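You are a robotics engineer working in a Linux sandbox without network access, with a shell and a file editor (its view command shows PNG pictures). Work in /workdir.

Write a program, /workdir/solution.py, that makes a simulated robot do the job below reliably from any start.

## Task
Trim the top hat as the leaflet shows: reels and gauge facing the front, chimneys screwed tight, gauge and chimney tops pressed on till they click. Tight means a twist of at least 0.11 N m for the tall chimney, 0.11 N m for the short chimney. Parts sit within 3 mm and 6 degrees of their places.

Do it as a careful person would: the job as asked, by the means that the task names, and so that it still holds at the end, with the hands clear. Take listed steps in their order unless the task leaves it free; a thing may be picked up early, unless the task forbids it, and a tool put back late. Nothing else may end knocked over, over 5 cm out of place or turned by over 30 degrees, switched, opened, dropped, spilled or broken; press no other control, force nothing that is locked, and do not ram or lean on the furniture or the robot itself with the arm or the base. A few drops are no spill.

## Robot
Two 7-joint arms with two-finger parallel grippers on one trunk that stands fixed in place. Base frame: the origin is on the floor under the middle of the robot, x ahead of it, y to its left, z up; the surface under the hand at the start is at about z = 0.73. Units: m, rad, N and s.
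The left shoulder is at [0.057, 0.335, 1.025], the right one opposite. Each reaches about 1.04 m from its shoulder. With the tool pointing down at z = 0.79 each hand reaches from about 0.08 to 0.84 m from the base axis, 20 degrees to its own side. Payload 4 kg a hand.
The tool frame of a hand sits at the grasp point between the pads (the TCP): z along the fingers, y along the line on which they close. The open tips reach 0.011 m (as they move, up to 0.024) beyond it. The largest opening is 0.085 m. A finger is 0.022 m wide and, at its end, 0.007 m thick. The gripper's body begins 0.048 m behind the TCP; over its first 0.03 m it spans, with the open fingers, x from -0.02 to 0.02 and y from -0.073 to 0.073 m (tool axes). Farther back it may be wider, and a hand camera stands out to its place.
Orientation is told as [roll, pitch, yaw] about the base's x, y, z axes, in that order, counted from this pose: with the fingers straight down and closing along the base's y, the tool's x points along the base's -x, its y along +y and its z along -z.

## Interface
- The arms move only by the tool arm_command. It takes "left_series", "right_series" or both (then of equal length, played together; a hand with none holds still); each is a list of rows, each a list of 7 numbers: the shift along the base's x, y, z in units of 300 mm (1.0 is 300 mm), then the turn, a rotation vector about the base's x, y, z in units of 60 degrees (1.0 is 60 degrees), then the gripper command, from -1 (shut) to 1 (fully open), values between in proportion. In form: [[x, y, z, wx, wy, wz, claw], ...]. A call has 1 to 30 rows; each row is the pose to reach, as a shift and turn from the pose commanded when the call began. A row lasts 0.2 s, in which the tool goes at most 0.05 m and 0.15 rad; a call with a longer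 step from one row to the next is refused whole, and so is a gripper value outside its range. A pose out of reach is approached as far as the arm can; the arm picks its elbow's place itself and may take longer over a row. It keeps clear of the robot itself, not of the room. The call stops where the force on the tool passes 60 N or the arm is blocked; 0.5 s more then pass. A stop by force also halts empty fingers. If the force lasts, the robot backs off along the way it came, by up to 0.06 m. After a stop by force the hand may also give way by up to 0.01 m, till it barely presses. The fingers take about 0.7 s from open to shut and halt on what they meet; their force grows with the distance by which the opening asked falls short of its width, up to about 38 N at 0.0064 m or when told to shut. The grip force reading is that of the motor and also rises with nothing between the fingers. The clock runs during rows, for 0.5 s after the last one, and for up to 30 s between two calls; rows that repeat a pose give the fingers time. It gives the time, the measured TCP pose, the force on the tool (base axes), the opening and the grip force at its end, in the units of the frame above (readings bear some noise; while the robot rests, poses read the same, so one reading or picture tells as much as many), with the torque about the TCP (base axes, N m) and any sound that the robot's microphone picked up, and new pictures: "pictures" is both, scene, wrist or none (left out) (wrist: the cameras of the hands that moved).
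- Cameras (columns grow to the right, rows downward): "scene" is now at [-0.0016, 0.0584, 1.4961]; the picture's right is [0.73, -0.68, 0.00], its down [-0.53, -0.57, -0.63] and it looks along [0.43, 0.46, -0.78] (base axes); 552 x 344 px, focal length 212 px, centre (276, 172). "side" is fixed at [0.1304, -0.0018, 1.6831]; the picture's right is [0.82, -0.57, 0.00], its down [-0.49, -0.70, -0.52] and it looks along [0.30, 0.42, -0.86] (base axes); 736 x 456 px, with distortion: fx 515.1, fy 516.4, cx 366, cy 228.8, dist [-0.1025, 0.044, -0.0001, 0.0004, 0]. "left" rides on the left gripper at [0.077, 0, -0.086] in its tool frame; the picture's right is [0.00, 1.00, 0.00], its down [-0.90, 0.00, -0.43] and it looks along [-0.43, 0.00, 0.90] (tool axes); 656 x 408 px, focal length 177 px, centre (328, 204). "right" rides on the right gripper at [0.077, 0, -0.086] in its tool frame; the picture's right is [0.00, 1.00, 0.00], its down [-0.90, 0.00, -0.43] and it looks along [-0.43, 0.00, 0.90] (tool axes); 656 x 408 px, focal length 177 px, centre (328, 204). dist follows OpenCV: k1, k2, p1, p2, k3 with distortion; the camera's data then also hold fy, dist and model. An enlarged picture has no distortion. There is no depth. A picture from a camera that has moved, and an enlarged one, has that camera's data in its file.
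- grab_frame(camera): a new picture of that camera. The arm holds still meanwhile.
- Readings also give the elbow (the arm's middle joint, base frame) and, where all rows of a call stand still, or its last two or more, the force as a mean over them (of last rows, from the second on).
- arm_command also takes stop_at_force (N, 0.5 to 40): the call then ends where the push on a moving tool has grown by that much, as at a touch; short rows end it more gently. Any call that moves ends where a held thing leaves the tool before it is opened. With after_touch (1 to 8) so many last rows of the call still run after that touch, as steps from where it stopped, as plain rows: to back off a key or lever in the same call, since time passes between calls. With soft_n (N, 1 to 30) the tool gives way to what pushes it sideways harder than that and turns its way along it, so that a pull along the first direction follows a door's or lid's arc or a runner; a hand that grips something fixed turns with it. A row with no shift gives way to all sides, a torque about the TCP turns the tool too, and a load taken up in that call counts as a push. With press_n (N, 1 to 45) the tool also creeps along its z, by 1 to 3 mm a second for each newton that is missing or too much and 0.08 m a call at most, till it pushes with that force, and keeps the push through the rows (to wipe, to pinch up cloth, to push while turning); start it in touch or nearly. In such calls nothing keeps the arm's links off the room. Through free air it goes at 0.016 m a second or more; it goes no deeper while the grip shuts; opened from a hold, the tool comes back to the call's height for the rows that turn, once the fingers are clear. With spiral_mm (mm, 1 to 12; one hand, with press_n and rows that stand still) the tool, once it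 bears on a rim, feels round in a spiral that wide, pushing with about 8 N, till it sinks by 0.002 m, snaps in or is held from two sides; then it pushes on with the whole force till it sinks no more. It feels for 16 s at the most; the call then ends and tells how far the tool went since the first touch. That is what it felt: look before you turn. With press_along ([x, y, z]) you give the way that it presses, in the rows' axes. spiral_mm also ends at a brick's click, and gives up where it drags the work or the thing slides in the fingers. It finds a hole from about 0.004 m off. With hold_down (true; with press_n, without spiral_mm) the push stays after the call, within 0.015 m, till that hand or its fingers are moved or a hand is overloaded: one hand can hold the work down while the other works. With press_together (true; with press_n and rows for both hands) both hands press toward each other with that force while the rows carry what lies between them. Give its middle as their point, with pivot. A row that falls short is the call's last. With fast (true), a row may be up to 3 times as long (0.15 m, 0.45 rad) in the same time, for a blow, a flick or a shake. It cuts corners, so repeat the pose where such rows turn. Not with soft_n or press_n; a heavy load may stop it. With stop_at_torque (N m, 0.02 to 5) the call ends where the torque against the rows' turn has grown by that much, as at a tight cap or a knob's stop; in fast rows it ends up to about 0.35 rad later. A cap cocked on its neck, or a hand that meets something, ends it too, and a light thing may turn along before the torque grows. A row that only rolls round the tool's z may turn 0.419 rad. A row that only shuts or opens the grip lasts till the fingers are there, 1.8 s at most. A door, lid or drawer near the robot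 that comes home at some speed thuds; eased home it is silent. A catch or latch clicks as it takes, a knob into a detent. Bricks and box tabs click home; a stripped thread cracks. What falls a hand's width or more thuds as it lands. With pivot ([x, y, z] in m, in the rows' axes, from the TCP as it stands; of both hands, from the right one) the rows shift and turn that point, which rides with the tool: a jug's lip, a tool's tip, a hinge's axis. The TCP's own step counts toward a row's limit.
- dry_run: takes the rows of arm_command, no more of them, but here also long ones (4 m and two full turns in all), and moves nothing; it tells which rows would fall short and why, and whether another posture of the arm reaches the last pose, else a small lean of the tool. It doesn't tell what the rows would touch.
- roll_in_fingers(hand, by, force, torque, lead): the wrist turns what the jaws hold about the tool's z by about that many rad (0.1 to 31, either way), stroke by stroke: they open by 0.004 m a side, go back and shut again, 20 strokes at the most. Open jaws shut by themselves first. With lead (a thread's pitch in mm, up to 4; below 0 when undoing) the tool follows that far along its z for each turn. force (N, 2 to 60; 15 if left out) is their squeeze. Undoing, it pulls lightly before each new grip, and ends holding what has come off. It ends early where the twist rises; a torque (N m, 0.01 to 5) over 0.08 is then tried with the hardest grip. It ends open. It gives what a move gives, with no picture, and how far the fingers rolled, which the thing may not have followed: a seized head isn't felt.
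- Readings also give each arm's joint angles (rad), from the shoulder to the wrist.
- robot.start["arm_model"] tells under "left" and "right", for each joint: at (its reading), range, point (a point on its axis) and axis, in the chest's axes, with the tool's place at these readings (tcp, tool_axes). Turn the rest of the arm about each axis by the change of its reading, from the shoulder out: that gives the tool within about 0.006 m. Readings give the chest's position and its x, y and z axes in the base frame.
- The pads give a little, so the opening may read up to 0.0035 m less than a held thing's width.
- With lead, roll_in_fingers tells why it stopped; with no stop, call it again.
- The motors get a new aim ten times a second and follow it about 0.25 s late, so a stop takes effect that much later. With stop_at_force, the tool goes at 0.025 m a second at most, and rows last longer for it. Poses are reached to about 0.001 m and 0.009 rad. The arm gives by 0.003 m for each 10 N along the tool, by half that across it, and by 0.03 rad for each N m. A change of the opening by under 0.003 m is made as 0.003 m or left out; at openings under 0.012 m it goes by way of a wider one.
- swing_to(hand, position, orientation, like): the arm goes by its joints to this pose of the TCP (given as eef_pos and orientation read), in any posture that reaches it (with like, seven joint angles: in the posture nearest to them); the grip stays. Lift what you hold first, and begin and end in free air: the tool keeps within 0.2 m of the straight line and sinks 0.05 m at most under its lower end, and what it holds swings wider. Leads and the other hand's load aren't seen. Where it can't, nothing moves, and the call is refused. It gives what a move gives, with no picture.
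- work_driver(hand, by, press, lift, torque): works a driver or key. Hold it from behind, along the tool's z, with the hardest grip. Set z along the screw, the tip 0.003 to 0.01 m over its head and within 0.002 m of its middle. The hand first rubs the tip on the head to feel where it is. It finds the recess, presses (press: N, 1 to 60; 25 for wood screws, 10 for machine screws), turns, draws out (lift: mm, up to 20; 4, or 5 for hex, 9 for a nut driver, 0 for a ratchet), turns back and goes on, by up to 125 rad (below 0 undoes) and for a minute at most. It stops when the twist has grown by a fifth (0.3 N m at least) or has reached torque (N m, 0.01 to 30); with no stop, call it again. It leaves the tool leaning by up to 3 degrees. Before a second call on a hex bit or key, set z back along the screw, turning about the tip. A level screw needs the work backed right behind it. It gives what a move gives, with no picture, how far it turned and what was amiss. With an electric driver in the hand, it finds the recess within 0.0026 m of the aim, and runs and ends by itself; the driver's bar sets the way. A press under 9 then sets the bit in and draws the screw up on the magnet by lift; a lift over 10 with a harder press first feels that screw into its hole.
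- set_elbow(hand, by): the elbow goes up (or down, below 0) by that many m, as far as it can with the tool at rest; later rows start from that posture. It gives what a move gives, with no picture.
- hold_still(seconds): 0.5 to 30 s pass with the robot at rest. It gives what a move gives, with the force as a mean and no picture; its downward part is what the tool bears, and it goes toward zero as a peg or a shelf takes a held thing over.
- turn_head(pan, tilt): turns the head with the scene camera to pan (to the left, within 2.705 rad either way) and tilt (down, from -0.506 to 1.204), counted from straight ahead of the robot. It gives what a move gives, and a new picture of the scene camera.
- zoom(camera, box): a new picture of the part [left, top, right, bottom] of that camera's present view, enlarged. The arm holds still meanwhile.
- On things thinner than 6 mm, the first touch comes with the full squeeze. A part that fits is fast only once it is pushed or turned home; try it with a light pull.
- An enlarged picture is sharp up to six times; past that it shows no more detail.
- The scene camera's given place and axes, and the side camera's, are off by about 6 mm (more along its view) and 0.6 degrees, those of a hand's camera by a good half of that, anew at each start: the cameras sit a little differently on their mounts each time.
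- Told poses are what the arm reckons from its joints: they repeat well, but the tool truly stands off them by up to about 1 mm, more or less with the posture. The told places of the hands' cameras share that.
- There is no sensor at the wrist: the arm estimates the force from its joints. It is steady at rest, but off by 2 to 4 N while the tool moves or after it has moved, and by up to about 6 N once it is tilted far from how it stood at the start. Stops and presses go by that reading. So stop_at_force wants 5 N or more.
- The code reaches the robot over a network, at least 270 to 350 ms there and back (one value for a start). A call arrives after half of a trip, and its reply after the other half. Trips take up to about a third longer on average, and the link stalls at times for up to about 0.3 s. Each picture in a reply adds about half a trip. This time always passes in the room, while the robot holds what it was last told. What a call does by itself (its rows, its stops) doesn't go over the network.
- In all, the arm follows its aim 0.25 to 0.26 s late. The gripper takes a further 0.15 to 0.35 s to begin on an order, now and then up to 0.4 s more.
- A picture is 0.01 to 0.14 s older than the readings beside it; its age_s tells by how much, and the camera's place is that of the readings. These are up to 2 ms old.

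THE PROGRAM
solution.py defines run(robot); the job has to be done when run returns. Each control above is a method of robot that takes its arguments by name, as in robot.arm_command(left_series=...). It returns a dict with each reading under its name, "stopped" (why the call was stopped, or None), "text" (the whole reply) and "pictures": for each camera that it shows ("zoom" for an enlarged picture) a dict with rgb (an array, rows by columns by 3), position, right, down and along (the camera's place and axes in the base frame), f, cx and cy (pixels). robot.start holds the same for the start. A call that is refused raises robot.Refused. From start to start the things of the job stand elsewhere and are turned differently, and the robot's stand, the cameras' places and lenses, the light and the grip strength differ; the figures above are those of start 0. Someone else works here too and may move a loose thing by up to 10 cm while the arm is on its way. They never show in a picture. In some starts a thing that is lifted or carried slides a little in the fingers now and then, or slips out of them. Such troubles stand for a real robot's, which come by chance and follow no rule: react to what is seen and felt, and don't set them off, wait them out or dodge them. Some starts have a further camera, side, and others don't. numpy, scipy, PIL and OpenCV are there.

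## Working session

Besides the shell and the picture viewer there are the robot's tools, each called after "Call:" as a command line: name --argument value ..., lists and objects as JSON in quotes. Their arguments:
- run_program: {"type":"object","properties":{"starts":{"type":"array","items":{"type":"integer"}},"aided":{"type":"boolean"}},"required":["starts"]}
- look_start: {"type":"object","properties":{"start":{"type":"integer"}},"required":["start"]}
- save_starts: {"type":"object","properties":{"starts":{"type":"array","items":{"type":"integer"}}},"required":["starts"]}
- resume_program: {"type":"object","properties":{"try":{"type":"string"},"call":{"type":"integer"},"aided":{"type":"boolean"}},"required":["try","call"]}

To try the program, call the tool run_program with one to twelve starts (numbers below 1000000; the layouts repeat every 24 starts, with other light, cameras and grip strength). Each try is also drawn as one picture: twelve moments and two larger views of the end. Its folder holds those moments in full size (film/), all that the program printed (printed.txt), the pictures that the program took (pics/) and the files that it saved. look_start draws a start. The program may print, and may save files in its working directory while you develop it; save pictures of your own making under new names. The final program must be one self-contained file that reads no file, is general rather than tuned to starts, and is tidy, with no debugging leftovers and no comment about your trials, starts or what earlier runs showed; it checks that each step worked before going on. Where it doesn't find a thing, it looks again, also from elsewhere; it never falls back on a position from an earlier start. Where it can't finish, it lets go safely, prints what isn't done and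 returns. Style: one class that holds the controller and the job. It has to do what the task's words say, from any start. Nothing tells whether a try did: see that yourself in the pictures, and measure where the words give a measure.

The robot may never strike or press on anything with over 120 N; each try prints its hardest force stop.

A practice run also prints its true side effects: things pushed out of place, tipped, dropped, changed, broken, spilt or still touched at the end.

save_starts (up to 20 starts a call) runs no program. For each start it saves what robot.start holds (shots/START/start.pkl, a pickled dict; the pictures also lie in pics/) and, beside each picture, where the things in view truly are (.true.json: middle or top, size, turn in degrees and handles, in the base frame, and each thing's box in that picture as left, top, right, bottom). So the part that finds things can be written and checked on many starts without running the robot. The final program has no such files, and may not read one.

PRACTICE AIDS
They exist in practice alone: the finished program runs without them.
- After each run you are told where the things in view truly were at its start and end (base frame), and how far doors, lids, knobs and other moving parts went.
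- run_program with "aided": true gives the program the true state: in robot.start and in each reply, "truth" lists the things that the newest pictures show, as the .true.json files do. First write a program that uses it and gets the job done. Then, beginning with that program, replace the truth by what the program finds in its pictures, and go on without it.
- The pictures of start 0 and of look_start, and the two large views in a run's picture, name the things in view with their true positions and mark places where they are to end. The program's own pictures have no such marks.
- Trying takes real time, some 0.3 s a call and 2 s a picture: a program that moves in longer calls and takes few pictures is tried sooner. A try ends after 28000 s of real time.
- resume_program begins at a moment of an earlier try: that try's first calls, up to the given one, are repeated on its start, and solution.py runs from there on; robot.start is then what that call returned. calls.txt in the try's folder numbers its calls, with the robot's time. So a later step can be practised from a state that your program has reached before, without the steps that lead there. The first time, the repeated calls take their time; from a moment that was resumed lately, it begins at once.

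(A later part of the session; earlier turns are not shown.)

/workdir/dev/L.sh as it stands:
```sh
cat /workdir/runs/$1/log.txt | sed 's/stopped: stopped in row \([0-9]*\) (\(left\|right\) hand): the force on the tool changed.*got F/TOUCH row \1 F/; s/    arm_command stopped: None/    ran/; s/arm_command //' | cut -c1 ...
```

```bash
cd /workdir; for r in 73 74 76 79; do echo == $r; sh dev/L.sh 042_start$r 190 | sed -n '/SCREW short/,/SLIDE/p' | grep -v "inhand\|ref v"; done
```

```text
== 73
[181|438] SCREW short chimney
[185|451]   locate v69 short chimney True 0.71 0.71 0.70 moved [ 2.9 -2.7  0. ] 0.1 err d(0.6 0.2 0.4) tilt 0/0
[210|540]   locate v70 plate True 0.59 0.59 0.61 moved [-0.6  1.3  0. ] -0.4 err d(-0.3 0.4 0.0) tilt 0/0 dyaw 0.7 yaws [-90.0, 104.0, -90.0]
[212|543]   locate v71 plate True 0.59 0.59 0.59 moved [ 0.2 -0.2  0. ] -1.3 err d(-0.1 0.2 0.0) tilt 0/0 dyaw 0.4 yaws [-91.0, 98.0, -90.0]
[214|547]   locate v72 plate True 0.61 0.61 0.65 moved [ 0.3 -0.2  0. ] 0.0 err d(-0.8 0.9 0.0) tilt 0/0 dyaw 0.5 yaws [-91.0, 98.0, -90.0]
[219|560]   locate v73 plate True 0.61 0.61 0.75 moved [ 0.3 -2.2  0. ] -0.5 err d(0.5 -0.3 0.0) tilt 0/0 dyaw 1.0 yaws [-92.0, 96.0, -90.0]
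[221|562]   locate v74 plate True 0.63 0.63 0.76 moved [-0.1  1.1  0. ] -0.9 err d(0.4 -0.2 0.0) tilt 0/0 dyaw 0.1 yaws [-93.0, 90.0, -90.0]
[223|565]   locate v75 plate True 0.61 0.60 0.65 moved [ 0.1 -0.6  0. ] 0.7 err d(-0.5 -0.8 0.0) tilt 0/0 dyaw 1.8 yaws [-93.0, 89.0, -90.0]
[225|568]   locate v76 plate True 0.55 0.55 0.58 moved [ 0.5 -0.4 -0. ] -0.2 err d(-0.0 -1.2 0.0) tilt 0/0 dyaw 1.7 yaws [-93.0, 89.0, -90.0]
[227|571]   locate v77 plate True 0.66 0.66 0.70 moved [-2.4  0.6  0. ] -1.0 err d(-1.5 0.4 0.0) tilt 0/0 dyaw 0.7 yaws [-93.0, 83.0, -90.0]
[229|574]   locate v78 plate True 0.62 0.62 0.62 moved [-1.2  0.8  0. ] -0.3 err d(-1.7 0.2 0.0) tilt 0/0 dyaw 0.4 yaws [-93.0, 71.0, -90.0]
[231|577]   locate v79 plate True 0.57 0.57 0.58 moved [-0.5  0.4  0. ] 0.1 err d(-2.2 -0.4 0.0) tilt 0/0 dyaw 0.5 yaws [-93.0, 59.0, -90.0]
[233|580]   locate v80 plate True 0.50 0.49 0.51 moved [0.5 1.  0. ] 0.1 err d(-2.6 0.6 0.0) tilt 0/0 dyaw 0.6 yaws [-93.0, 48.0, -90.0]
[235|584]   locate v81 plate True 0.52 0.52 0.53 moved [1.1 3.5 0. ] -2.1 err d(-2.5 1.1 0.0) tilt 0/0 dyaw 0.4 yaws [-96.0, 43.0, -90.0]
[237|587]   locate v82 plate True 0.59 0.60 0.54 moved [0.4 0.3 0. ] -0.4 err d(-2.2 1.4 0.0) tilt 0/0 dyaw 1.0 yaws [-96.0, 42.0, -90.0]
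[239|590]   locate v83 plate True 0.61 0.61 0.54 moved [ 0.6 -1.   0. ] -0.7 err d(-2.6 1.3 0.0) tilt 0/0 dyaw 0.3 yaws [-96.0, 42.0, -90.0]
[241|593]   locate v84 plate True 0.59 0.59 0.54 moved [1.7 2.8 0. ] -1.0 err d(-1.9 2.1 0.0) tilt 0/0 dyaw 1.3 yaws [-98.0, 40.0, -90.0]
[243|596]   locate v85 plate True 0.58 0.58 0.45 moved [1.5 0.1 0. ] -1.0 err d(-2.3 2.3 0.0) tilt 0/0 dyaw 0.3 yaws [-98.0, 40.0, -90.0]
[245|600]   locate v86 plate True 0.58 0.58 0.46 moved [0.6 0.3 0. ] -0.0 err d(-1.8 2.6 0.0) tilt 0/0 dyaw 0.3 yaws [-98.0, 40.0, -90.0]
[247|603]   locate v87 plate True 0.56 0.56 0.40 moved [ 0.8 -0.   0. ] 0.3 err d(-1.9 2.6 0.0) tilt 0/0 dyaw 0.6 yaws [-98.0, 35.0, -90.0]
[249|606]   locate v88 plate True 0.53 0.53 0.31 moved [ 0.6 -0.   0. ] 0.2 err d(-2.3 2.6 0.0) tilt 0/0 dyaw 0.8 yaws [-98.0, 35.0, -90.0]
[251|609]   locate v89 plate True 0.57 0.57 0.46 moved [ 0.8 -0.5  0. ] 0.0 err d(-1.5 3.0 0.0) tilt 0/0 dyaw 0.8 yaws [-98.0, 35.0, -90.0]
[256|622]   locate v90 plate True 0.57 0.57 0.75 moved [ 0.4 -3.4  0. ] -1.4 err d(-0.1 -0.4 0.0) tilt 0/0 dyaw 1.3 yaws [-100.0, 27.0, -90.0]
[258|625]   locate v91 plate True 0.55 0.55 0.77 moved [ 0.2 -0.   0. ] -0.4 err d(0.1 -0.4 0.0) tilt 0/0 dyaw 1.0 yaws [-100.0, 14.0, -90.0]
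[260|628]   locate v92 plate True 0.63 0.63 0.75 moved [ 0.1 -0.   0. ] 0.2 err d(0.3 -0.5 0.0) tilt 0/0 dyaw 0.2 yaws [-100.0, 2.0, -90.0]
[262|631]   locate v93 plate True 0.62 0.62 0.62 moved [0.6 0.1 0. ] 1.2 err d(-0.1 -0.3 0.0) tilt 0/0 dyaw 1.4 yaws [-100.0, -10.0, -90.0]
[264|634]   locate v94 plate True 0.60 0.57 0.68 moved [-0.3 -0.4  0. ] -0.4 err d(-1.4 0.3 0.0) tilt 0/0 dyaw 1.0 yaws [-99.0, -22.0, -90.0]
[266|637]   locate v95 plate True 0.61 0.61 0.63 moved [ 0.2 -0.4  0. ] 0.1 err d(-1.2 -0.1 0.0) tilt 0/0 dyaw 0.1 yaws [-99.0, -35.0, -90.0]
[268|640]   locate v96 plate True 0.54 0.55 0.65 moved [ 1.5 -0.5  0. ] -0.1 err d(-0.7 0.4 0.0) tilt 0/0 dyaw -0.0 yaws [-100.0, -47.0, -90.0]
[270|644]   locate v97 plate True 0.53 0.52 0.67 moved [ 0.1 -0.2  0. ] -0.0 err d(-0.6 0.2 0.0) tilt 0/0 dyaw 1.0 yaws [-100.0, -58.0, -90.0]
[272|647]   locate v98 plate True 0.48 0.52 0.50 moved [-1.4  0.2  0. ] -1.4 err d(-2.1 0.4 0.0) tilt 0/0 dyaw -0.5 yaws [-100.0, -62.0, -90.0]
[274|650]   locate v99 plate True 0.55 0.55 0.53 moved [ 0.3 -0.4  0. ] -0.6 err d(-1.7 1.0 0.0) tilt 0/0 dyaw -1.0 yaws [-101.0, -63.0, -90.0]
[276|653]   locate v100 plate True 0.55 0.55 0.50 moved [ 0.4 -0.1  0. ] 0.0 err d(-1.4 0.9 0.0) tilt 0/0 dyaw -1.0 yaws [-101.0, -63.0, -90.0]
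[279|658]   locate v101 plate True 0.56 0.56 0.65 moved [ 0.7 -0.1  0. ] 0.5 err d(-1.7 0.9 0.0) tilt 0/0 dyaw -0.5 yaws [-101.0, -62.0, -90.0]
[279|658] TROUBLE the short chimney doesn't get tight
[279|658]   screwed False lean 0 TRUE in hat [ 34  16 117] foot 94 yaw 39 tilt 0 hat -101.0
[279|658] SCREW short chimney
[281|664]   locate v102 short chimney True 0.67 0.67 0.70 moved [ 1.1 -0.6  0. ] 1.1 err d(0.2 0.2 1.5) tilt 0/0
[286|673]   locate v103 plate True 0.59 0.59 0.70 moved [ 1.3 -1.   0. ] -0.5 err d(-0.0 -0.0 0.0) tilt 0/0 dyaw 0.2 yaws [-101.0, -63.0, -90.0]
[288|676]   locate v104 plate True 0.63 0.63 0.74 moved [-0.1 -0.1  0. ] -0.7 err d(-0.1 -0.2 0.0) tilt 0/0 dyaw 0.5 yaws [-102.0, -63.0, -90.0]
[290|679]   locate v105 plate True 0.62 0.62 0.71 moved [-0.3  0.1  0. ] -0.2 err d(-0.4 -0.1 0.0) tilt 0/0 dyaw 0.2 yaws [-102.0, -64.0, -90.0]
[292|682]   locate v106 plate True 0.64 0.64 0.71 moved [ 0.2 -0.4  0. ] 0.2 err d(-0.2 -0.5 1.0) tilt 0/0 dyaw 0.5 yaws [-102.0, -63.0, -90.0]
[294|686]   locate v107 plate True 0.59 0.59 0.75 moved [-0.9  2.6  0. ] -3.5 err d(-2.1 0.2 0.0) tilt 0/0 dyaw -0.0 yaws [-105.0, -67.0, -90.0]
[296|690]   locate v108 plate True 0.65 0.64 0.66 moved [ 6.5 -0.2  0. ] -8.8 err d(-1.6 1.0 0.0) tilt 0/0 dyaw 0.2 yaws [-114.0, -76.0, -90.0]
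[299|696]   locate v109 plate True 0.60 0.60 0.70 moved [ 1.  -0.1  0. ] -0.4 err d(-0.6 -0.2 0.0) tilt 0/0 dyaw -0.2 yaws [-114.0, -76.0, -90.0]
[299|696]   screwed True lean 0 TRUE in hat [ 33  16 117] foot 94 yaw 38 tilt 0 hat -114.0
[299|696] BRING tall chimney
[299|696] PLAN tall chimney left lean 0/0 w 27.5  0.2s
[301|700]   locate v110 tall chimney True 0.77 0.77 moved [-2.7 -0.6  0. ] 0.0 err d(-1.1 0.4 0.0) tilt 0/0
[304|707]   grip 27.6
[309|714]   locate v113 hat True 0.58 0.58 0.56 moved [0.5 0.6 0. ] -0.4 err d(-0.1 0.7 0.0) tilt 0/0 dyaw 0.7
[311|723]   put: above goal [-0.4 -0.3  3.1]
[314|726]   locate v114 hat True 0.64 0.64 0.82 moved [0.3 0.5 0. ] 0.0 err d(0.2 0.2 0.0) tilt 0/0 dyaw 0.8
[314|726]   seating v114 tall chimney True 0.66 0.66 0.45 TRUE in hat [-34  17 133] foot 99 yaw 58 tilt 0
[314|726] SCREW tall chimney
[316|731]   locate v115 tall chimney True 0.60 0.60 0.71 moved [ 0.7 -1.4  0. ] 0.5 err d(-0.3 -0.2 0.4) tilt 0/0
[341|825]   locate v116 plate True 0.61 0.61 0.73 moved [1.2 1.2 0. ] -2.1 err d(0.3 0.5 0.0) tilt 0/0 dyaw 0.9 yaws [-116.0, -77.0, -69.0]
[343|828]   locate v117 plate True 0.57 0.57 0.76 moved [-1.2 -1.1  0. ] -0.5 err d(0.2 0.3 0.0) tilt 0/0 dyaw 0.4 yaws [-116.0, -78.0, -82.0]
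[345|831]   locate v118 plate True 0.58 0.58 0.66 moved [-1.3  0.2  0. ] -0.9 err d(-0.2 0.5 0.0) tilt 0/0 dyaw -0.5 yaws [-116.0, -78.0, -94.0]
[350|845]   locate v119 plate True 0.57 0.57 0.36 moved [-2.2 -0.2  0. ] 0.6 err d(-2.4 -0.7 0.0) tilt 0/0 dyaw 0.1 yaws [-116.0, -77.0, -112.0]
[352|848]   locate v120 plate True 0.52 0.52 0.46 moved [0.5 0.8 0. ] 0.0 err d(-1.9 0.1 0.0) tilt 0/0 dyaw 0.2 yaws [-116.0, -78.0, -124.0]
[354|851]   locate v121 plate True 0.51 0.51 0.46 moved [-0.1  0.   0. ] 0.0 err d(-3.0 0.1 0.0) tilt 0/0 dyaw 0.2 yaws [-116.0, -78.0, -136.0]
[356|854]   locate v122 plate True 0.53 0.53 0.47 moved [-0.6  0.2  0. ] 0.2 err d(-2.6 0.3 0.0) tilt 0/0 dyaw 0.4 yaws [-116.0, -78.0, -148.0]
[358|857]   locate v123 plate True 0.53 0.53 0.60 moved [-0.9  0.3  0. ] 0.1 err d(-2.5 0.5 0.0) tilt 0/0 dyaw 0.5 yaws [-116.0, -78.0, -160.0]
[360|861]   locate v124 plate True 0.59 0.59 0.44 moved [0.4 0.3 0. ] -0.1 err d(-3.1 -0.2 0.0) tilt 0/0 dyaw 0.4 yaws [-116.0, -78.0, -172.0]
[362|864]   locate v125 plate True 0.56 0.56 0.52 moved [ 0.8  0.  -0. ] 0.0 err d(-2.3 -0.1 -1.0) tilt 0/0 dyaw 0.5 yaws [-116.0, -77.0, 176.0]
[364|867]   locate v126 plate True 0.62 0.61 0.42 moved [-1.6  1.   0. ] 0.0 err d(-2.9 -0.1 0.0) tilt 0/0 dyaw 0.5 yaws [-116.0, -77.0, 164.0]
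[366|870]   locate v127 plate True 0.54 0.53 0.66 moved [ 1.6 -0.5  0. ] -0.0 err d(-2.3 0.4 0.0) tilt 0/0 dyaw 0.5 yaws [-116.0, -77.0, 152.0]
[368|873]   locate v128 plate True 0.53 0.53 0.56 moved [-0.2  0.1  0. ] 0.2 err d(-2.5 -0.5 0.0) tilt 0/0 dyaw 0.7 yaws [-116.0, -77.0, 140.0]
[370|876]   locate v129 plate True 0.27 0.50 0.60 moved [-2.7  5.8  0. ] -8.2 err d(-1.2 0.3 0.0) tilt 0/0 dyaw 0.5 yaws [-124.0, -86.0, 129.0]
[373|882]   locate v130 plate True 0.58 0.58 0.68 moved [0.9 0.4 0. ] -1.0 err d(-0.2 0.7 0.0) tilt 0/0 dyaw 0.5 yaws [-125.0, -86.0, 129.0]
[373|882]   screwed True lean 0 TRUE in hat [-34  16 128] foot 94 yaw -106 tilt 0 hat -125.0
[373|882] SLIDE plate
== 74
[165|357] SCREW short chimney
[167|362]   locate v65 short chimney True 0.68 0.68 0.48 moved [-0.7 -3.7  0. ] -0.9 err d(-1.6 0.2 0.3) tilt 0/0
[204|474]   locate v66 plate True 0.57 0.61 0.60 moved [ 7.6 -3.  -0. ] -10.5 err d(-1.2 2.4 -0.0) tilt 0/0 dyaw 1.5 yaws [-148.0, -28.0, -135.0]
[206|478]   locate v67 plate True 0.67 0.64 0.81 moved [-1.   0.3  0. ] -2.2 err d(-1.2 1.7 -0.0) tilt 0/0 dyaw -0.7 yaws [-148.0, -39.0, -135.0]
[211|488]   locate v68 plate True 0.69 0.69 0.82 moved [-0.4 -2.1  0. ] -0.0 err d(-0.6 -0.5 -0.0) tilt 0/0 dyaw 0.3 yaws [-149.0, -52.0, -135.0]
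[213|491]   locate v69 plate True 0.68 0.68 0.80 moved [-0.3  0.   0. ] -0.1 err d(-1.0 -0.4 -0.0) tilt 0/0 dyaw 0.2 yaws [-149.0, -65.0, -135.0]
[215|494]   locate v70 plate True 0.68 0.68 0.77 moved [-1.   1.5  0. ] -0.2 err d(-1.0 0.1 -0.0) tilt 0/0 dyaw 0.1 yaws [-149.0, -78.0, -135.0]
[217|497]   locate v71 plate True 0.69 0.69 0.79 moved [-0.4  0.6  0. ] 0.0 err d(-1.4 0.7 -0.0) tilt 0/0 dyaw 0.1 yaws [-149.0, -92.0, -135.0]
[219|500]   locate v72 plate True 0.70 0.71 0.82 moved [-0.   0.4  0. ] -0.1 err d(-1.4 1.0 -0.0) tilt 0/0 dyaw -0.0 yaws [-149.0, -105.0, -135.0]
[221|502]   locate v73 plate True 0.68 0.68 0.85 moved [ 0.2 -0.3  0. ] 0.2 err d(-2.2 0.7 -0.0) tilt 0/0 dyaw 0.2 yaws [-149.0, -118.0, -135.0]
[223|505]   locate v74 plate True 0.62 0.63 0.79 moved [0.9 1.  0. ] -0.0 err d(-1.3 0.7 -0.0) tilt 0/0 dyaw 0.1 yaws [-149.0, -129.0, -135.0]
[225|508]   locate v75 plate True 0.58 0.59 0.75 moved [0.7 1.9 0. ] -0.3 err d(-1.6 0.7 -0.0) tilt 0/0 dyaw -0.1 yaws [-149.0, -141.0, -135.0]
[227|511]   locate v76 plate True 0.63 0.63 0.73 moved [0.5 0.5 0. ] -0.3 err d(-1.1 1.2 -0.0) tilt 0/0 dyaw 0.6 yaws [-150.0, -153.0, -135.0]
[229|514]   locate v77 plate True 0.63 0.62 0.72 moved [ 0.3 -0.2  0. ] -0.0 err d(-0.8 2.0 -0.0) tilt 0/0 dyaw 0.5 yaws [-150.0, -165.0, -135.0]
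[231|517]   locate v78 plate True 0.63 0.63 0.77 moved [-0.3 -0.1  0. ] -0.8 err d(-1.1 1.9 -0.0) tilt 0/0 dyaw -0.3 yaws [-150.0, -177.0, -135.0]
[236|527]   locate v79 plate True 0.12 0.65 0.80 moved [ 7.7 -6.   0. ] -4.9 err d(-1.4 -0.0 -1.0) tilt 0/0 dyaw -0.2 yaws [-155.0, 173.0, -135.0]
[238|530]   locate v80 plate True 0.27 0.45 0.49 moved [ 5.5 -6.8  0. ] -10.9 err d(0.1 -0.9 -3.0) tilt 0/1 dyaw 0.8 yaws [-167.0, 162.0, -135.0]
[241|535]   locate v81 plate True 0.64 0.64 0.87 moved [-2.3  0.5 -0. ] -0.5 err d(-1.1 -0.3 -0.0) tilt 0/0 dyaw 0.4 yaws [-167.0, 162.0, -135.0]
[241|535]   screwed True lean 15 TRUE in hat [ 35  17 118] foot 95 yaw -31 tilt 0 hat -167.0
[241|535] BRING tall chimney
[241|535] PLAN tall chimney left lean 15/15 w 27.5  0.1s
[243|540]   locate v82 tall chimney True 0.77 0.77 moved [0.3 1.7 0. ] -0.0 err d(-1.3 1.5 -0.0) tilt 0/0
[246|546]   grip 27.4
[251|555]   locate v85 hat True 0.70 0.70 0.67 moved [-0.9  1.3  0. ] -0.2 err d(-3.2 0.6 -0.0) tilt 0/0 dyaw -0.9
[253|563]   put: above goal [0.6 0.1 3. ]
[256|567]   locate v86 hat True 0.66 0.65 0.76 moved [0.3 0.3 0. ] -0.1 err d(-1.9 0.9 -0.0) tilt 0/0 dyaw -1.0
[256|567]   seating v86 tall chimney True 0.55 0.50 0.39 TRUE in hat [-34  16 133] foot 99 yaw 91 tilt 0
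[256|567] SCREW tall chimney
[258|570]   locate v87 tall chimney True 0.68 0.68 0.67 moved [ 1.5 -1.7  0. ] 0.3 err d(-0.9 -1.1 0.3) tilt 0/0
[299|681]   locate v88 plate True 0.74 0.74 0.91 moved [-0.7  2.1  0. ] -1.2 err d(-2.0 1.5 -0.0) tilt 0/0 dyaw 0.2 yaws [-168.0, 160.0, -103.0]
[304|690]   locate v89 plate True 0.65 0.65 0.97 moved [ 0.9 -2.1  0. ] 0.2 err d(-1.1 -0.6 -0.0) tilt 0/0 dyaw 0.4 yaws [-168.0, 160.0, -115.0]
[306|693]   locate v90 plate True 0.68 0.68 0.98 moved [ 0.3 -0.4  0. ] 0.2 err d(-1.7 -1.0 -0.0) tilt 0/0 dyaw 0.6 yaws [-168.0, 161.0, -127.0]
[308|696]   locate v91 plate True 0.67 0.67 0.98 moved [-0.1  0.3 -0. ] -0.1 err d(-1.8 0.3 -0.0) tilt 0/0 dyaw 0.6 yaws [-168.0, 161.0, -139.0]
[310|699]   locate v92 plate True 0.68 0.68 0.96 moved [0.3 0.6 0. ] -0.7 err d(-1.5 -0.1 -0.0) tilt 0/0 dyaw -0.2 yaws [-169.0, 160.0, -149.0]
[312|702]   locate v93 plate True 0.69 0.69 0.87 moved [-0.1  2.4  0. ] -2.0 err d(-1.6 0.4 -0.0) tilt 0/0 dyaw 0.8 yaws [-171.0, 158.0, -155.0]
[314|705]   locate v94 plate True 0.70 0.70 0.76 moved [-0.4 -0.6  0. ] -0.7 err d(-2.0 0.8 -0.0) tilt 0/0 dyaw 0.1 yaws [-172.0, 157.0, -156.0]
[316|708]   locate v95 plate True 0.70 0.71 0.76 moved [-0.1  2.7  0. ] -3.6 err d(-2.1 0.5 -0.0) tilt 0/0 dyaw 0.4 yaws [-176.0, 153.0, -160.0]
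[318|711]   locate v96 plate True 0.72 0.72 0.78 moved [3.5 5.9 0. ] -6.0 err d(-2.6 0.3 -0.0) tilt 0/0 dyaw 0.4 yaws [178.0, 147.0, -166.0]
[321|716]   locate v97 plate True 0.69 0.69 0.81 moved [ 0.5 -0.1  0. ] -0.9 err d(-1.1 2.3 -0.0) tilt 0/0 dyaw 0.5 yaws [178.0, 146.0, -167.0]
[321|716]   screwed True lean 30 TRUE in hat [-35  16 129] foot 95 yaw 15 tilt 0 hat 178.0
[321|716] SLIDE plate
== 76
[165|358] SCREW short chimney
[167|362]   locate v63 short chimney True 0.74 0.73 0.54 moved [0.2 0.4 0. ] -0.3 err d(-0.1 -0.5 0.5) tilt 0/0
[208|477]   locate v64 plate True 0.70 0.70 0.86 moved [-1.8  0.6  0. ] -1.1 err d(-0.8 -0.6 0.1) tilt 0/0 dyaw -0.2 yaws [-137.0, -87.0, -135.0]
[213|487]   locate v65 plate True 0.71 0.71 0.82 moved [ 1.3 -1.7  0. ] -0.2 err d(0.5 -0.3 0.1) tilt 0/0 dyaw -0.3 yaws [-137.0, -96.0, -135.0]
[215|490]   locate v66 plate True 0.73 0.73 0.82 moved [-0.5 -1.7  0. ] 0.2 err d(0.0 -0.0 0.1) tilt 0/0 dyaw -0.2 yaws [-137.0, -106.0, -135.0]
[217|494]   locate v67 plate True 0.76 0.76 0.82 moved [0.  0.5 0. ] -0.2 err d(0.1 -0.5 0.1) tilt 0/0 dyaw -0.3 yaws [-137.0, -118.0, -135.0]
[219|497]   locate v68 plate True 0.77 0.77 0.89 moved [-0.   0.4  0. ] 0.0 err d(0.1 -0.2 0.1) tilt 0/0 dyaw 0.7 yaws [-137.0, -130.0, -135.0]
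[221|500]   locate v69 plate True 0.73 0.73 0.95 moved [-0.1  1.7  0. ] -0.2 err d(-0.1 -0.5 0.1) tilt 0/0 dyaw 0.5 yaws [-137.0, -142.0, -135.0]
[223|503]   locate v70 plate True 0.63 0.64 0.94 moved [0.3 0.9 0. ] 0.1 err d(0.3 -0.6 0.1) tilt 0/0 dyaw -0.4 yaws [-137.0, -154.0, -135.0]
< truncated lines 128-188 >
...]   locate v99 plate True 0.48 0.47 0.53 moved [ 1.  -1.5  0. ] -0.5 err d(-2.0 0.3 -0.2) tilt 0/0 dyaw -0.1 yaws [-101.0, 130.0, -90.0]
[281|667]   locate v100 plate True 0.47 0.46 0.48 moved [ 0.6 -0.9  0. ] -0.5 err d(-1.4 0.4 -0.2) tilt 0/0 dyaw 0.4 yaws [-102.0, 130.0, -90.0]
[283|670]   locate v101 plate True 0.51 0.50 0.54 moved [ 1.  -0.3  0. ] -1.5 err d(-1.5 1.1 -0.2) tilt 0/0 dyaw -1.1 yaws [-102.0, 130.0, -90.0]
[285|674]   locate v102 plate True 0.56 0.56 0.53 moved [0.8 1.1 0. ] -3.3 err d(-1.7 1.2 -0.2) tilt 0/0 dyaw 0.6 yaws [-107.0, 125.0, -90.0]
[288|678]   locate v103 plate True 0.59 0.59 0.64 moved [ 0.9 -0.8  0. ] -0.5 err d(-0.8 0.4 -0.2) tilt 0/0 dyaw 0.2 yaws [-107.0, 125.0, -90.0]
[288|678] TROUBLE the short chimney doesn't get tight
[288|678]   screwed False lean 0 TRUE in hat [ 34  16 117] foot 94 yaw -128 tilt 0 hat -107.0
[288|678] SCREW short chimney
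[290|684]   locate v104 short chimney True 0.66 0.66 0.66 moved [ 2.4 -1.   0. ] 0.9 err d(0.3 0.2 1.3) tilt 0/0
[295|694]   locate v105 plate True 0.56 0.56 0.78 moved [-0.4 -0.8  0. ] -0.9 err d(0.6 -0.6 -0.2) tilt 0/0 dyaw 0.2 yaws [-107.0, 125.0, -90.0]
[297|697]   locate v106 plate True 0.62 0.62 0.81 moved [-0.1 -0.7  0. ] -0.1 err d(0.5 -0.3 -0.2) tilt 0/0 dyaw 0.1 yaws [-107.0, 124.0, -90.0]
[299|700]   locate v107 plate True 0.66 0.66 0.83 moved [-0.1 -0.8  0. ] -0.4 err d(0.4 -0.1 -0.2) tilt 0/0 dyaw -0.3 yaws [-108.0, 123.0, -90.0]
[301|703]   locate v108 plate True 0.65 0.65 0.73 moved [-0.4 -0.3  0. ] 0.1 err d(-1.0 -0.5 -0.2) tilt 0/0 dyaw -0.2 yaws [-108.0, 123.0, -90.0]
[303|706]   locate v109 plate True 0.55 0.55 0.66 moved [-2.5  1.7  0. ] -1.9 err d(-0.5 0.2 -0.2) tilt 0/0 dyaw -0.1 yaws [-110.0, 121.0, -90.0]
[305|709]   locate v110 plate True 0.55 0.55 0.58 moved [0.3 0.9 0. ] -1.7 err d(-1.2 1.1 -0.2) tilt 0/0 dyaw 0.2 yaws [-112.0, 120.0, -90.0]
[307|712]   locate v111 plate True 0.52 0.52 0.57 moved [-0.2  0.   0. ] -0.1 err d(-1.4 1.1 -0.2) tilt 0/0 dyaw 0.1 yaws [-112.0, 120.0, -90.0]
[309|715]   locate v112 plate True 0.50 0.51 0.57 moved [-0.7  2.2  0. ] -0.6 err d(-2.2 1.3 -0.2) tilt 0/0 dyaw -0.5 yaws [-112.0, 119.0, -90.0]
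[311|718]   locate v113 plate True 0.44 0.49 0.54 moved [-0.4  2.3  0. ] -2.9 err d(-2.5 1.6 -0.2) tilt 0/0 dyaw -0.4 yaws [-115.0, 116.0, -90.0]
[313|722]   locate v114 plate True 0.50 0.46 0.49 moved [1.2 3.  0. ] -0.5 err d(-2.4 1.6 -0.2) tilt 0/0 dyaw 0.1 yaws [-116.0, 116.0, -90.0]
[315|725]   locate v115 plate True 0.43 0.52 0.47 moved [-0.2  4.   0. ] -0.4 err d(-1.5 2.6 -0.2) tilt 0/0 dyaw -0.4 yaws [-116.0, 115.0, -90.0]
[317|729]   locate v116 plate True 0.57 0.57 0.56 moved [3.2 2.7 0. ] -2.8 err d(-1.3 2.3 -0.2) tilt 0/0 dyaw -0.2 yaws [-119.0, 113.0, -90.0]
[318|733]     stopped: stopped in row 3 (left hand): the held thing left the tool; the commanded pose is now the measured one F [-1.9 -1.1  0.8] 
[319|733]   locate v117 plate True 0.33 0.64 0.00 moved [1.2 9.1 0. ] 0.3 err d(-2.1 2.4 0.8) tilt 0/0 dyaw -0.9 yaws [-118.0, 113.0, -90.0]
[321|736]   locate v118 plate True 0.65 0.65 0.00 moved [-0.7  1.1  0. ] 0.4 err d(-1.8 2.6 0.8) tilt 0/0 dyaw 0.5 yaws [-118.0, 113.0, -90.0]
[323|739]   locate v119 plate True 0.64 0.65 0.55 moved [0.5 3.3 0. ] 0.1 err d(-1.4 3.9 0.8) tilt 0/0 dyaw 0.6 yaws [-118.0, 117.0, -90.0]
[325|743]   locate v120 plate True 0.63 0.63 0.41 moved [0.5 0.3 0. ] 0.2 err d(-0.8 3.2 0.8) tilt 0/0 dyaw 0.8 yaws [-118.0, 124.0, -90.0]
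[327|746]   locate v121 plate True 0.59 0.59 0.45 moved [0.5 0.7 0. ] 0.0 err d(-1.3 3.9 0.8) tilt 0/0 dyaw 0.8 yaws [-118.0, 133.0, -90.0]
[332|760]   locate v122 plate False 0.08 0.18 moved [0. 0. 0.] 0.0 err d(28.7 11.9 0.8) tilt 0/0 dyaw 11.8 yaws [-129.0, 102.0, -90.0]
[334|763]   locate v123 plate False 0.15 0.13 moved [0. 0. 0.] 0.0 err d(28.7 11.9 0.8) tilt 0/0 dyaw 11.8 yaws [-129.0, 102.0, -90.0]
[336|766]   locate v124 plate False 0.15 0.18 moved [0. 0. 0.] 0.0 err d(28.7 11.9 0.8) tilt 0/0 dyaw 11.8 yaws [-129.0, 102.0, -90.0]
[338|769]   locate v125 plate False 0.07 0.26 moved [0. 0. 0.] 0.0 err d(28.7 11.9 0.8) tilt 0/0 dyaw 11.8 yaws [-129.0, 102.0, -90.0]
[340|772]   locate v126 plate True 0.07 0.39 0.09 moved [-32.9 -12.5   0. ] 19.1 err d(-4.2 -0.5 0.8) tilt 0/0 dyaw 30.9 yaws [-129.0, 102.0, -90.0]
[342|775]   locate v127 plate True 0.39 0.39 0.09 moved [-0.6  0.1  0. ] 2.8 err d(-4.8 -0.4 0.8) tilt 0/0 dyaw 33.8 yaws [-129.0, 102.0, -90.0]
[344|778]   locate v128 plate False 0.36 0.36 moved [0. 0. 0.] 0.0 err d(-4.8 -0.4 0.8) tilt 0/0 dyaw 33.8 yaws [-129.0, 102.0, -90.0]
[346|781]   locate v129 plate True 0.38 0.36 0.14 moved [0.9 0.4 0. ] -1.8 err d(-3.9 -0.0 0.8) tilt 0/0 dyaw 32.0 yaws [-129.0, 102.0, -90.0]
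[348|784]   locate v130 plate True 0.40 0.42 0.08 moved [0.  0.4 0. ] -0.9 err d(-3.9 0.4 0.8) tilt 0/0 dyaw 31.0 yaws [-129.0, 102.0, -90.0]
[350|788]   locate v131 plate True 0.51 0.51 0.00 moved [-0.2 -0.1  0. ] 3.4 err d(-4.2 0.3 0.8) tilt 0/0 dyaw 34.4 yaws [-129.0, 102.0, -90.0]
[352|791]   locate v132 plate True 0.52 0.52 0.00 moved [-0.1  0.1  0. ] 0.4 err d(-4.3 0.4 0.8) tilt 0/0 dyaw 34.8 yaws [-129.0, 102.0, -90.0]
[354|794]   locate v133 plate True 0.48 0.50 0.00 moved [0.3 0.3 0. ] -1.5 err d(-4.0 0.7 0.8) tilt 0/0 dyaw 33.3 yaws [-129.0, 102.0, -90.0]
[356|797]   locate v134 plate True 0.42 0.48 0.07 moved [0.2 0.6 0. ] -7.2 err d(-3.8 1.3 0.8) tilt 0/0 dyaw 26.1 yaws [-129.0, 102.0, -90.0]
[359|802]   locate v135 plate True 0.37 0.37 0.07 moved [-0.6 -0.2  0. ] 0.3 err d(-4.4 1.1 0.8) tilt 0/0 dyaw 26.4 yaws [-129.0, 102.0, -90.0]
[359|802]   screwed True lean 0 TRUE in hat [ 34  16 117] foot 94 yaw -129 tilt 0 hat -129.0
[359|802] BRING tall chimney
[359|802] PLAN tall chimney left lean 0/0 w 27.5  0.2s
[361|806]   locate v136 tall chimney True 0.77 0.78 moved [0.3 0.5 0. ] 0.0 err d(-0.2 0.4 -0.2) tilt 0/0
[364|813]   grip 27.6
[369|822]   locate v139 hat False 0.34 0.34 moved [0. 0. 0.] 0.0 err d(-2.0 1.4 0.8) tilt 0/0 dyaw 25.4
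[370|822]   locate v140 hat True 0.44 0.56 0.68 moved [-0.1 -1.2  0. ] -26.3 err d(-2.1 0.2 0.8) tilt 0/0 dyaw -0.9
[372|831]   put: above goal [0.3 0.8 2.6]
[375|834]   locate v141 hat True 0.60 0.60 0.69 moved [1.6 1.1 0. ] 1.4 err d(-0.6 0.3 0.8) tilt 0/0 dyaw 0.5
[375|834]   seating v141 tall chimney True 0.65 0.65 0.43 TRUE in hat [-33  16 132] foot 98 yaw 88 tilt 0
[375|834] SCREW tall chimney
[377|839]   locate v142 tall chimney True 0.51 0.51 0.67 moved [ 0.2 -1.   0. ] 0.1 err d(0.2 0.1 1.2) tilt 0/0
[402|930]   locate v143 plate True 0.44 0.45 0.59 moved [0.5 1.8 0. ] -2.6 err d(-0.1 1.4 0.8) tilt 0/0 dyaw -0.0 yaws [-130.0, 102.0, -71.0]
[404|933]   locate v144 plate True 0.44 0.44 0.65 moved [0.4 0.4 0. ] 0.4 err d(0.4 0.8 0.8) tilt 0/0 dyaw 0.4 yaws [-130.0, 102.0, -82.0]
[406|936]   locate v145 plate True 0.49 0.49 0.75 moved [0.8 1.  0. ] -0.0 err d(0.1 0.8 0.8) tilt 0/0 dyaw 0.4 yaws [-130.0, 102.0, -95.0]
[411|948]   locate v146 plate True 0.55 0.55 0.28 moved [-3.  -0.1  0. ] 0.5 err d(-2.9 -0.2 0.8) tilt 0/0 dyaw -0.1 yaws [-130.0, 102.0, -108.0]
[413|952]   locate v147 plate True 0.53 0.53 0.33 moved [-0.6  0.6  0. ] 0.2 err d(-2.5 0.4 0.8) tilt 0/0 dyaw 0.1 yaws [-129.0, 102.0, -124.0]
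[415|955]   locate v148 plate True 0.50 0.50 0.34 moved [-0.1  0.6  0. ] -0.2 err d(-3.7 -0.0 0.8) tilt 0/0 dyaw -0.1 yaws [-129.0, 102.0, -136.0]
[417|958]   locate v149 plate True 0.50 0.50 0.37 moved [ 2.9 -0.   0. ] -0.8 err d(-3.7 -0.1 0.8) tilt 0/0 dyaw 0.1 yaws [-130.0, 101.0, -148.0]
[419|962]   locate v150 plate True 0.55 0.56 0.37 moved [ 0.9 -0.3  0. ] -0.4 err d(-3.8 0.6 0.8) tilt 0/0 dyaw -0.4 yaws [-130.0, 101.0, -161.0]
[421|965]   locate v151 plate True 0.56 0.56 0.37 moved [-0.3 -0.7  0. ] -0.4 err d(-4.1 0.9 0.8) tilt 0/0 dyaw 0.2 yaws [-131.0, 101.0, -173.0]
[423|968]   locate v152 plate True 0.57 0.57 0.38 moved [ 0.1 -0.1  0. ] -0.1 err d(-4.0 0.8 0.8) tilt 0/0 dyaw 0.1 yaws [-131.0, 100.0, 175.0]
[425|972]   locate v153 plate True 0.54 0.54 0.28 moved [-0.4 -0.8  0. ] -0.4 err d(-4.4 1.0 0.8) tilt 0/0 dyaw 0.7 yaws [-131.0, 100.0, 163.0]
[427|975]   locate v154 plate True 0.47 0.47 0.22 moved [ 0.1 -0.2  0. ] 0.2 err d(-3.3 1.8 0.8) tilt 0/0 dyaw 0.8 yaws [-132.0, 100.0, 151.0]
[429|978]   locate v155 plate True 0.41 0.41 0.34 moved [-0.  -1.1  0. ] -0.1 err d(-3.3 1.8 0.8) tilt 0/0 dyaw 0.7 yaws [-132.0, 99.0, 140.0]
[431|981]   locate v156 plate True 0.41 0.41 0.54 moved [ 1.4 -1.4  0. ] -1.3 err d(-0.9 1.3 0.8) tilt 0/0 dyaw -0.6 yaws [-132.0, 99.0, 127.0]
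[433|984]   locate v157 plate True 0.38 0.38 0.52 moved [ 0. -0.  0.] 0.0 err d(-0.9 1.3 0.8) tilt 0/0 dyaw -0.6 yaws [-132.0, 99.0, 116.0]
[435|987]   locate v158 plate True 0.42 0.43 0.58 moved [ 0.1 -0.1  0. ] -0.2 err d(0.2 1.2 0.8) tilt 0/0 dyaw 0.2 yaws [-133.0, 99.0, 104.0]
[437|990]   locate v159 plate True 0.46 0.46 0.57 moved [-0.9 -0.6  0. ] -0.7 err d(0.3 1.6 0.8) tilt 0/0 dyaw -0.5 yaws [-133.0, 98.0, 92.0]
[439|994]   locate v160 plate True 0.38 0.38 0.56 moved [-1.1 -0.3  0. ] -0.3 err d(0.2 1.3 0.8) tilt 0/0 dyaw -0.7 yaws [-133.0, 98.0, 80.0]
[441|997]   locate v161 plate True 0.42 0.43 0.59 moved [-1.2 -0.2  0. ] -0.0 err d(0.0 1.0 0.8) tilt 0/0 dyaw 0.2 yaws [-134.0, 98.0, 67.0]
[443|1000]   locate v162 plate True 0.45 0.45 0.66 moved [-0.6  0.2  0. ] 0.1 err d(0.4 0.2 0.8) tilt 0/0 dyaw 0.3 yaws [-134.0, 98.0, 56.0]
[448|1012]   locate v163 plate True 0.51 0.51 0.15 moved [-1.   0.4  0. ] -0.5 err d(-3.6 -0.4 0.8) tilt 0/0 dyaw -0.1 yaws [-134.0, 97.0, 50.0]
[450|1016]   locate v164 plate True 0.52 0.52 0.13 moved [-1.3  0.   0. ] -0.2 err d(-2.8 -0.3 0.8) tilt 0/0 dyaw -0.3 yaws [-134.0, 97.0, 42.0]
[452|1019]   locate v165 plate True 0.50 0.50 0.11 moved [-2.   0.6  0. ] 0.0 err d(-3.8 0.3 1.8) tilt 0/0 dyaw 0.7 yaws [-135.0, 97.0, 33.0]
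[454|1022]   locate v166 plate True 0.48 0.48 0.38 moved [-1.5  0.7  0. ] 0.3 err d(-4.3 -0.1 1.8) tilt 0/0 dyaw 0.0 yaws [-134.0, 97.0, 30.0]
[456|1025]   locate v167 plate True 0.51 0.51 0.38 moved [-1.3  1.   0. ] -0.3 err d(-3.6 -0.1 1.8) tilt 0/0 dyaw -0.3 yaws [-135.0, 97.0, 20.0]
[458|1028]   locate v168 plate True 0.53 0.53 0.37 moved [0.4 1.6 0. ] -0.1 err d(-4.2 0.5 1.8) tilt 0/0 dyaw 0.6 yaws [-135.0, 97.0, 8.0]
[460|1031]   locate v169 plate True 0.55 0.55 0.36 moved [1.  1.3 0. ] -0.7 err d(-4.2 0.9 0.8) tilt 0/0 dyaw -0.1 yaws [-135.0, 96.0, 5.0]
[462|1034]   locate v170 plate True 0.60 0.60 0.36 moved [0.6 1.4 0. ] -0.7 err d(-3.6 1.2 -0.2) tilt 0/0 dyaw 0.2 yaws [-136.0, 96.0, 5.0]
[464|1038]   locate v171 plate True 0.56 0.56 0.21 moved [0.1 0.4 0. ] 0.1 err d(-3.5 1.6 -0.2) tilt 0/0 dyaw 0.3 yaws [-136.0, 96.0, 5.0]
[466|1041]   locate v172 plate True 0.53 0.53 0.55 moved [ 1.  -0.2  0. ] -0.4 err d(-2.5 1.5 -0.2) tilt 0/0 dyaw -0.1 yaws [-136.0, 95.0, 5.0]
[468|1044]   locate v173 plate True 0.42 0.43 0.48 moved [0.4 0.6 0. ] -0.6 err d(-2.0 1.1 -0.2) tilt 0/0 dyaw -0.7 yaws [-136.0, 95.0, 4.0]
[471|1050]   locate v174 plate True 0.56 0.56 0.66 moved [2.2 1.  0. ] 0.3 err d(-0.8 1.0 0.8) tilt 0/0 dyaw -0.4 yaws [-136.0, 95.0, 5.0]
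[471|1050] TROUBLE the tall chimney doesn't get tight
[471|1050]   screwed False lean 0 TRUE in hat [-34  16 128] foot 94 yaw 141 tilt 0 hat -136.0
[471|1050] SCREW tall chimney
[473|1056]   locate v175 tall chimney True 0.55 0.55 0.66 moved [-0.2  0.1  0. ] 1.0 err d(0.4 -0.4 1.3) tilt 0/0
[478|1068]   locate v176 plate True 0.59 0.59 0.70 moved [ 0.9 -1.3  0. ] -1.5 err d(0.1 0.1 -0.2) tilt 0/0 dyaw 0.1 yaws [-137.0, 94.0, 4.0]
[480|1071]   locate v177 plate True 0.59 0.59 0.63 moved [-0.6 -0.1  0. ] -1.9 err d(0.4 0.0 -0.2) tilt 0/0 dyaw 0.2 yaws [-139.0, 93.0, 2.0]
[482|1075]   locate v178 plate True 0.57 0.57 0.62 moved [-0.2  0.   0. ] -0.4 err d(0.2 0.1 -0.2) tilt 0/0 dyaw -0.2 yaws [-139.0, 92.0, 2.0]
[484|1078]   locate v179 plate True 0.60 0.60 0.60 moved [-0.3  0.1  0. ] -0.4 err d(-0.1 0.1 -0.2) tilt 0/0 dyaw -0.6 yaws [-139.0, 92.0, 2.0]
[486|1081]   locate v180 plate True 0.55 0.55 0.55 moved [-3.3  1.7  0. ] -3.0 err d(-0.4 -0.2 -0.2) tilt 0/0 dyaw -0.6 yaws [-142.0, 89.0, -2.0]
[488|1085]   locate v181 plate True 0.57 0.57 0.44 moved [-0.7  0.7  0. ] -0.1 err d(-1.1 0.5 -0.2) tilt 0/0 dyaw -0.7 yaws [-142.0, 89.0, -2.0]
[490|1088]   locate v182 plate True 0.59 0.59 0.58 moved [-0.5  1.4  0. ] 0.6 err d(-0.6 0.9 -0.2) tilt 0/0 dyaw -0.1 yaws [-142.0, 90.0, -1.0]
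[492|1092]   locate v183 plate True 0.62 0.62 0.55 moved [-0.2  0.7  0. ] 0.1 err d(-0.8 0.6 -0.2) tilt 0/0 dyaw -0.0 yaws [-142.0, 90.0, -1.0]
[494|1095]   locate v184 plate True 0.64 0.64 0.55 moved [-0.   0.3  0. ] 0.1 err d(-0.9 0.9 -0.2) tilt 0/0 dyaw 0.1 yaws [-142.0, 90.0, -1.0]
[496|1098]   locate v185 plate True 0.63 0.63 0.50 moved [-0.2  0.7  0. ] -0.1 err d(-1.0 1.6 -0.2) tilt 0/0 dyaw 0.0 yaws [-142.0, 90.0, -1.0]
[498|1102]   locate v186 plate True 0.61 0.61 0.55 moved [0.8 5.1 0. ] -2.7 err d(-1.2 1.7 -0.2) tilt 0/0 dyaw -0.7 yaws [-144.0, 87.0, -3.0]
[500|1105]   locate v187 plate True 0.57 0.56 0.54 moved [-0.1 -0.1 -0. ] 0.2 err d(-1.3 1.6 -0.2) tilt 0/0 dyaw -0.5 yaws [-144.0, 87.0, -3.0]
[502|1108]   locate v188 plate True 0.54 0.54 0.45 moved [ 0.8 -0.4 -0. ] 0.4 err d(-0.5 1.2 -0.2) tilt 0/0 dyaw -0.1 yaws [-144.0, 87.0, -3.0]
[504|1112]   locate v189 plate True 0.58 0.57 0.46 moved [1.4 0.9 0. ] 0.1 err d(-0.1 1.0 -0.2) tilt 0/0 dyaw 0.0 yaws [-144.0, 87.0, -3.0]
[506|1115]   locate v190 plate True 0.62 0.62 0.59 moved [0.3 0.6 0. ] -0.1 err d(-0.8 1.6 -0.2) tilt 0/0 dyaw 0.9 yaws [-145.0, 87.0, -4.0]
[508|1119]   locate v191 plate True 0.63 0.64 0.63 moved [1.  0.2 0. ] 0.1 err d(-0.8 1.8 -0.2) tilt 0/0 dyaw 0.0 yaws [-144.0, 87.0, -3.0]
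[510|1122]   locate v192 plate True 0.60 0.60 0.66 moved [1.6 0.2 0. ] -0.3 err d(-0.3 2.0 -0.2) tilt 0/0 dyaw -0.3 yaws [-144.0, 87.0, -3.0]
[515|1135]   locate v193 plate True 0.64 0.64 0.72 moved [-0.9 -3.8  0. ] -0.8 err d(0.8 -0.8 -0.2) tilt 0/0 dyaw -0.1 yaws [-145.0, 87.0, -4.0]
[517|1138]   locate v194 plate True 0.61 0.61 0.68 moved [-1.  -0.8  0. ] 0.1 err d(-0.2 -0.6 -0.2) tilt 0/0 dyaw -0.1 yaws [-145.0, 86.0, -4.0]
[519|1142]   locate v195 plate True 0.59 0.59 0.67 moved [ 0.7 -0.4  0. ] -0.2 err d(-0.5 -1.0 -0.2) tilt 0/0 dyaw -0.3 yaws [-145.0, 86.0, -4.0]
[521|1146]   locate v196 plate True 0.57 0.57 0.66 moved [ 1.9 -0.1 -0. ] -0.8 err d(-0.6 -0.1 -0.2) tilt 0/0 dyaw -0.1 yaws [-146.0, 86.0, -5.0]
[523|1149]   locate v197 plate True 0.57 0.57 0.61 moved [-1.3  1.8  0. ] -2.5 err d(0.1 -0.3 -0.2) tilt 0/0 dyaw -0.6 yaws [-148.0, 83.0, -7.0]
[525|1152]   locate v198 plate True 0.37 0.53 0.40 moved [-0.7  4.4  0. ] -6.5 err d(-0.6 0.1 -0.2) tilt 0/0 dyaw -0.1 yaws [-155.0, 77.0, -14.0]
[528|1159]   locate v199 plate True 0.56 0.56 0.64 moved [ 0.8 -0.4  0. ] -0.1 err d(-0.8 -0.3 0.8) tilt 0/0 dyaw -0.1 yaws [-155.0, 77.0, -14.0]
[528|1159]   screwed True lean 0 TRUE in hat [-34  16 128] foot 94 yaw 141 tilt 0 hat -155.0
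[528|1159] SLIDE plate
```

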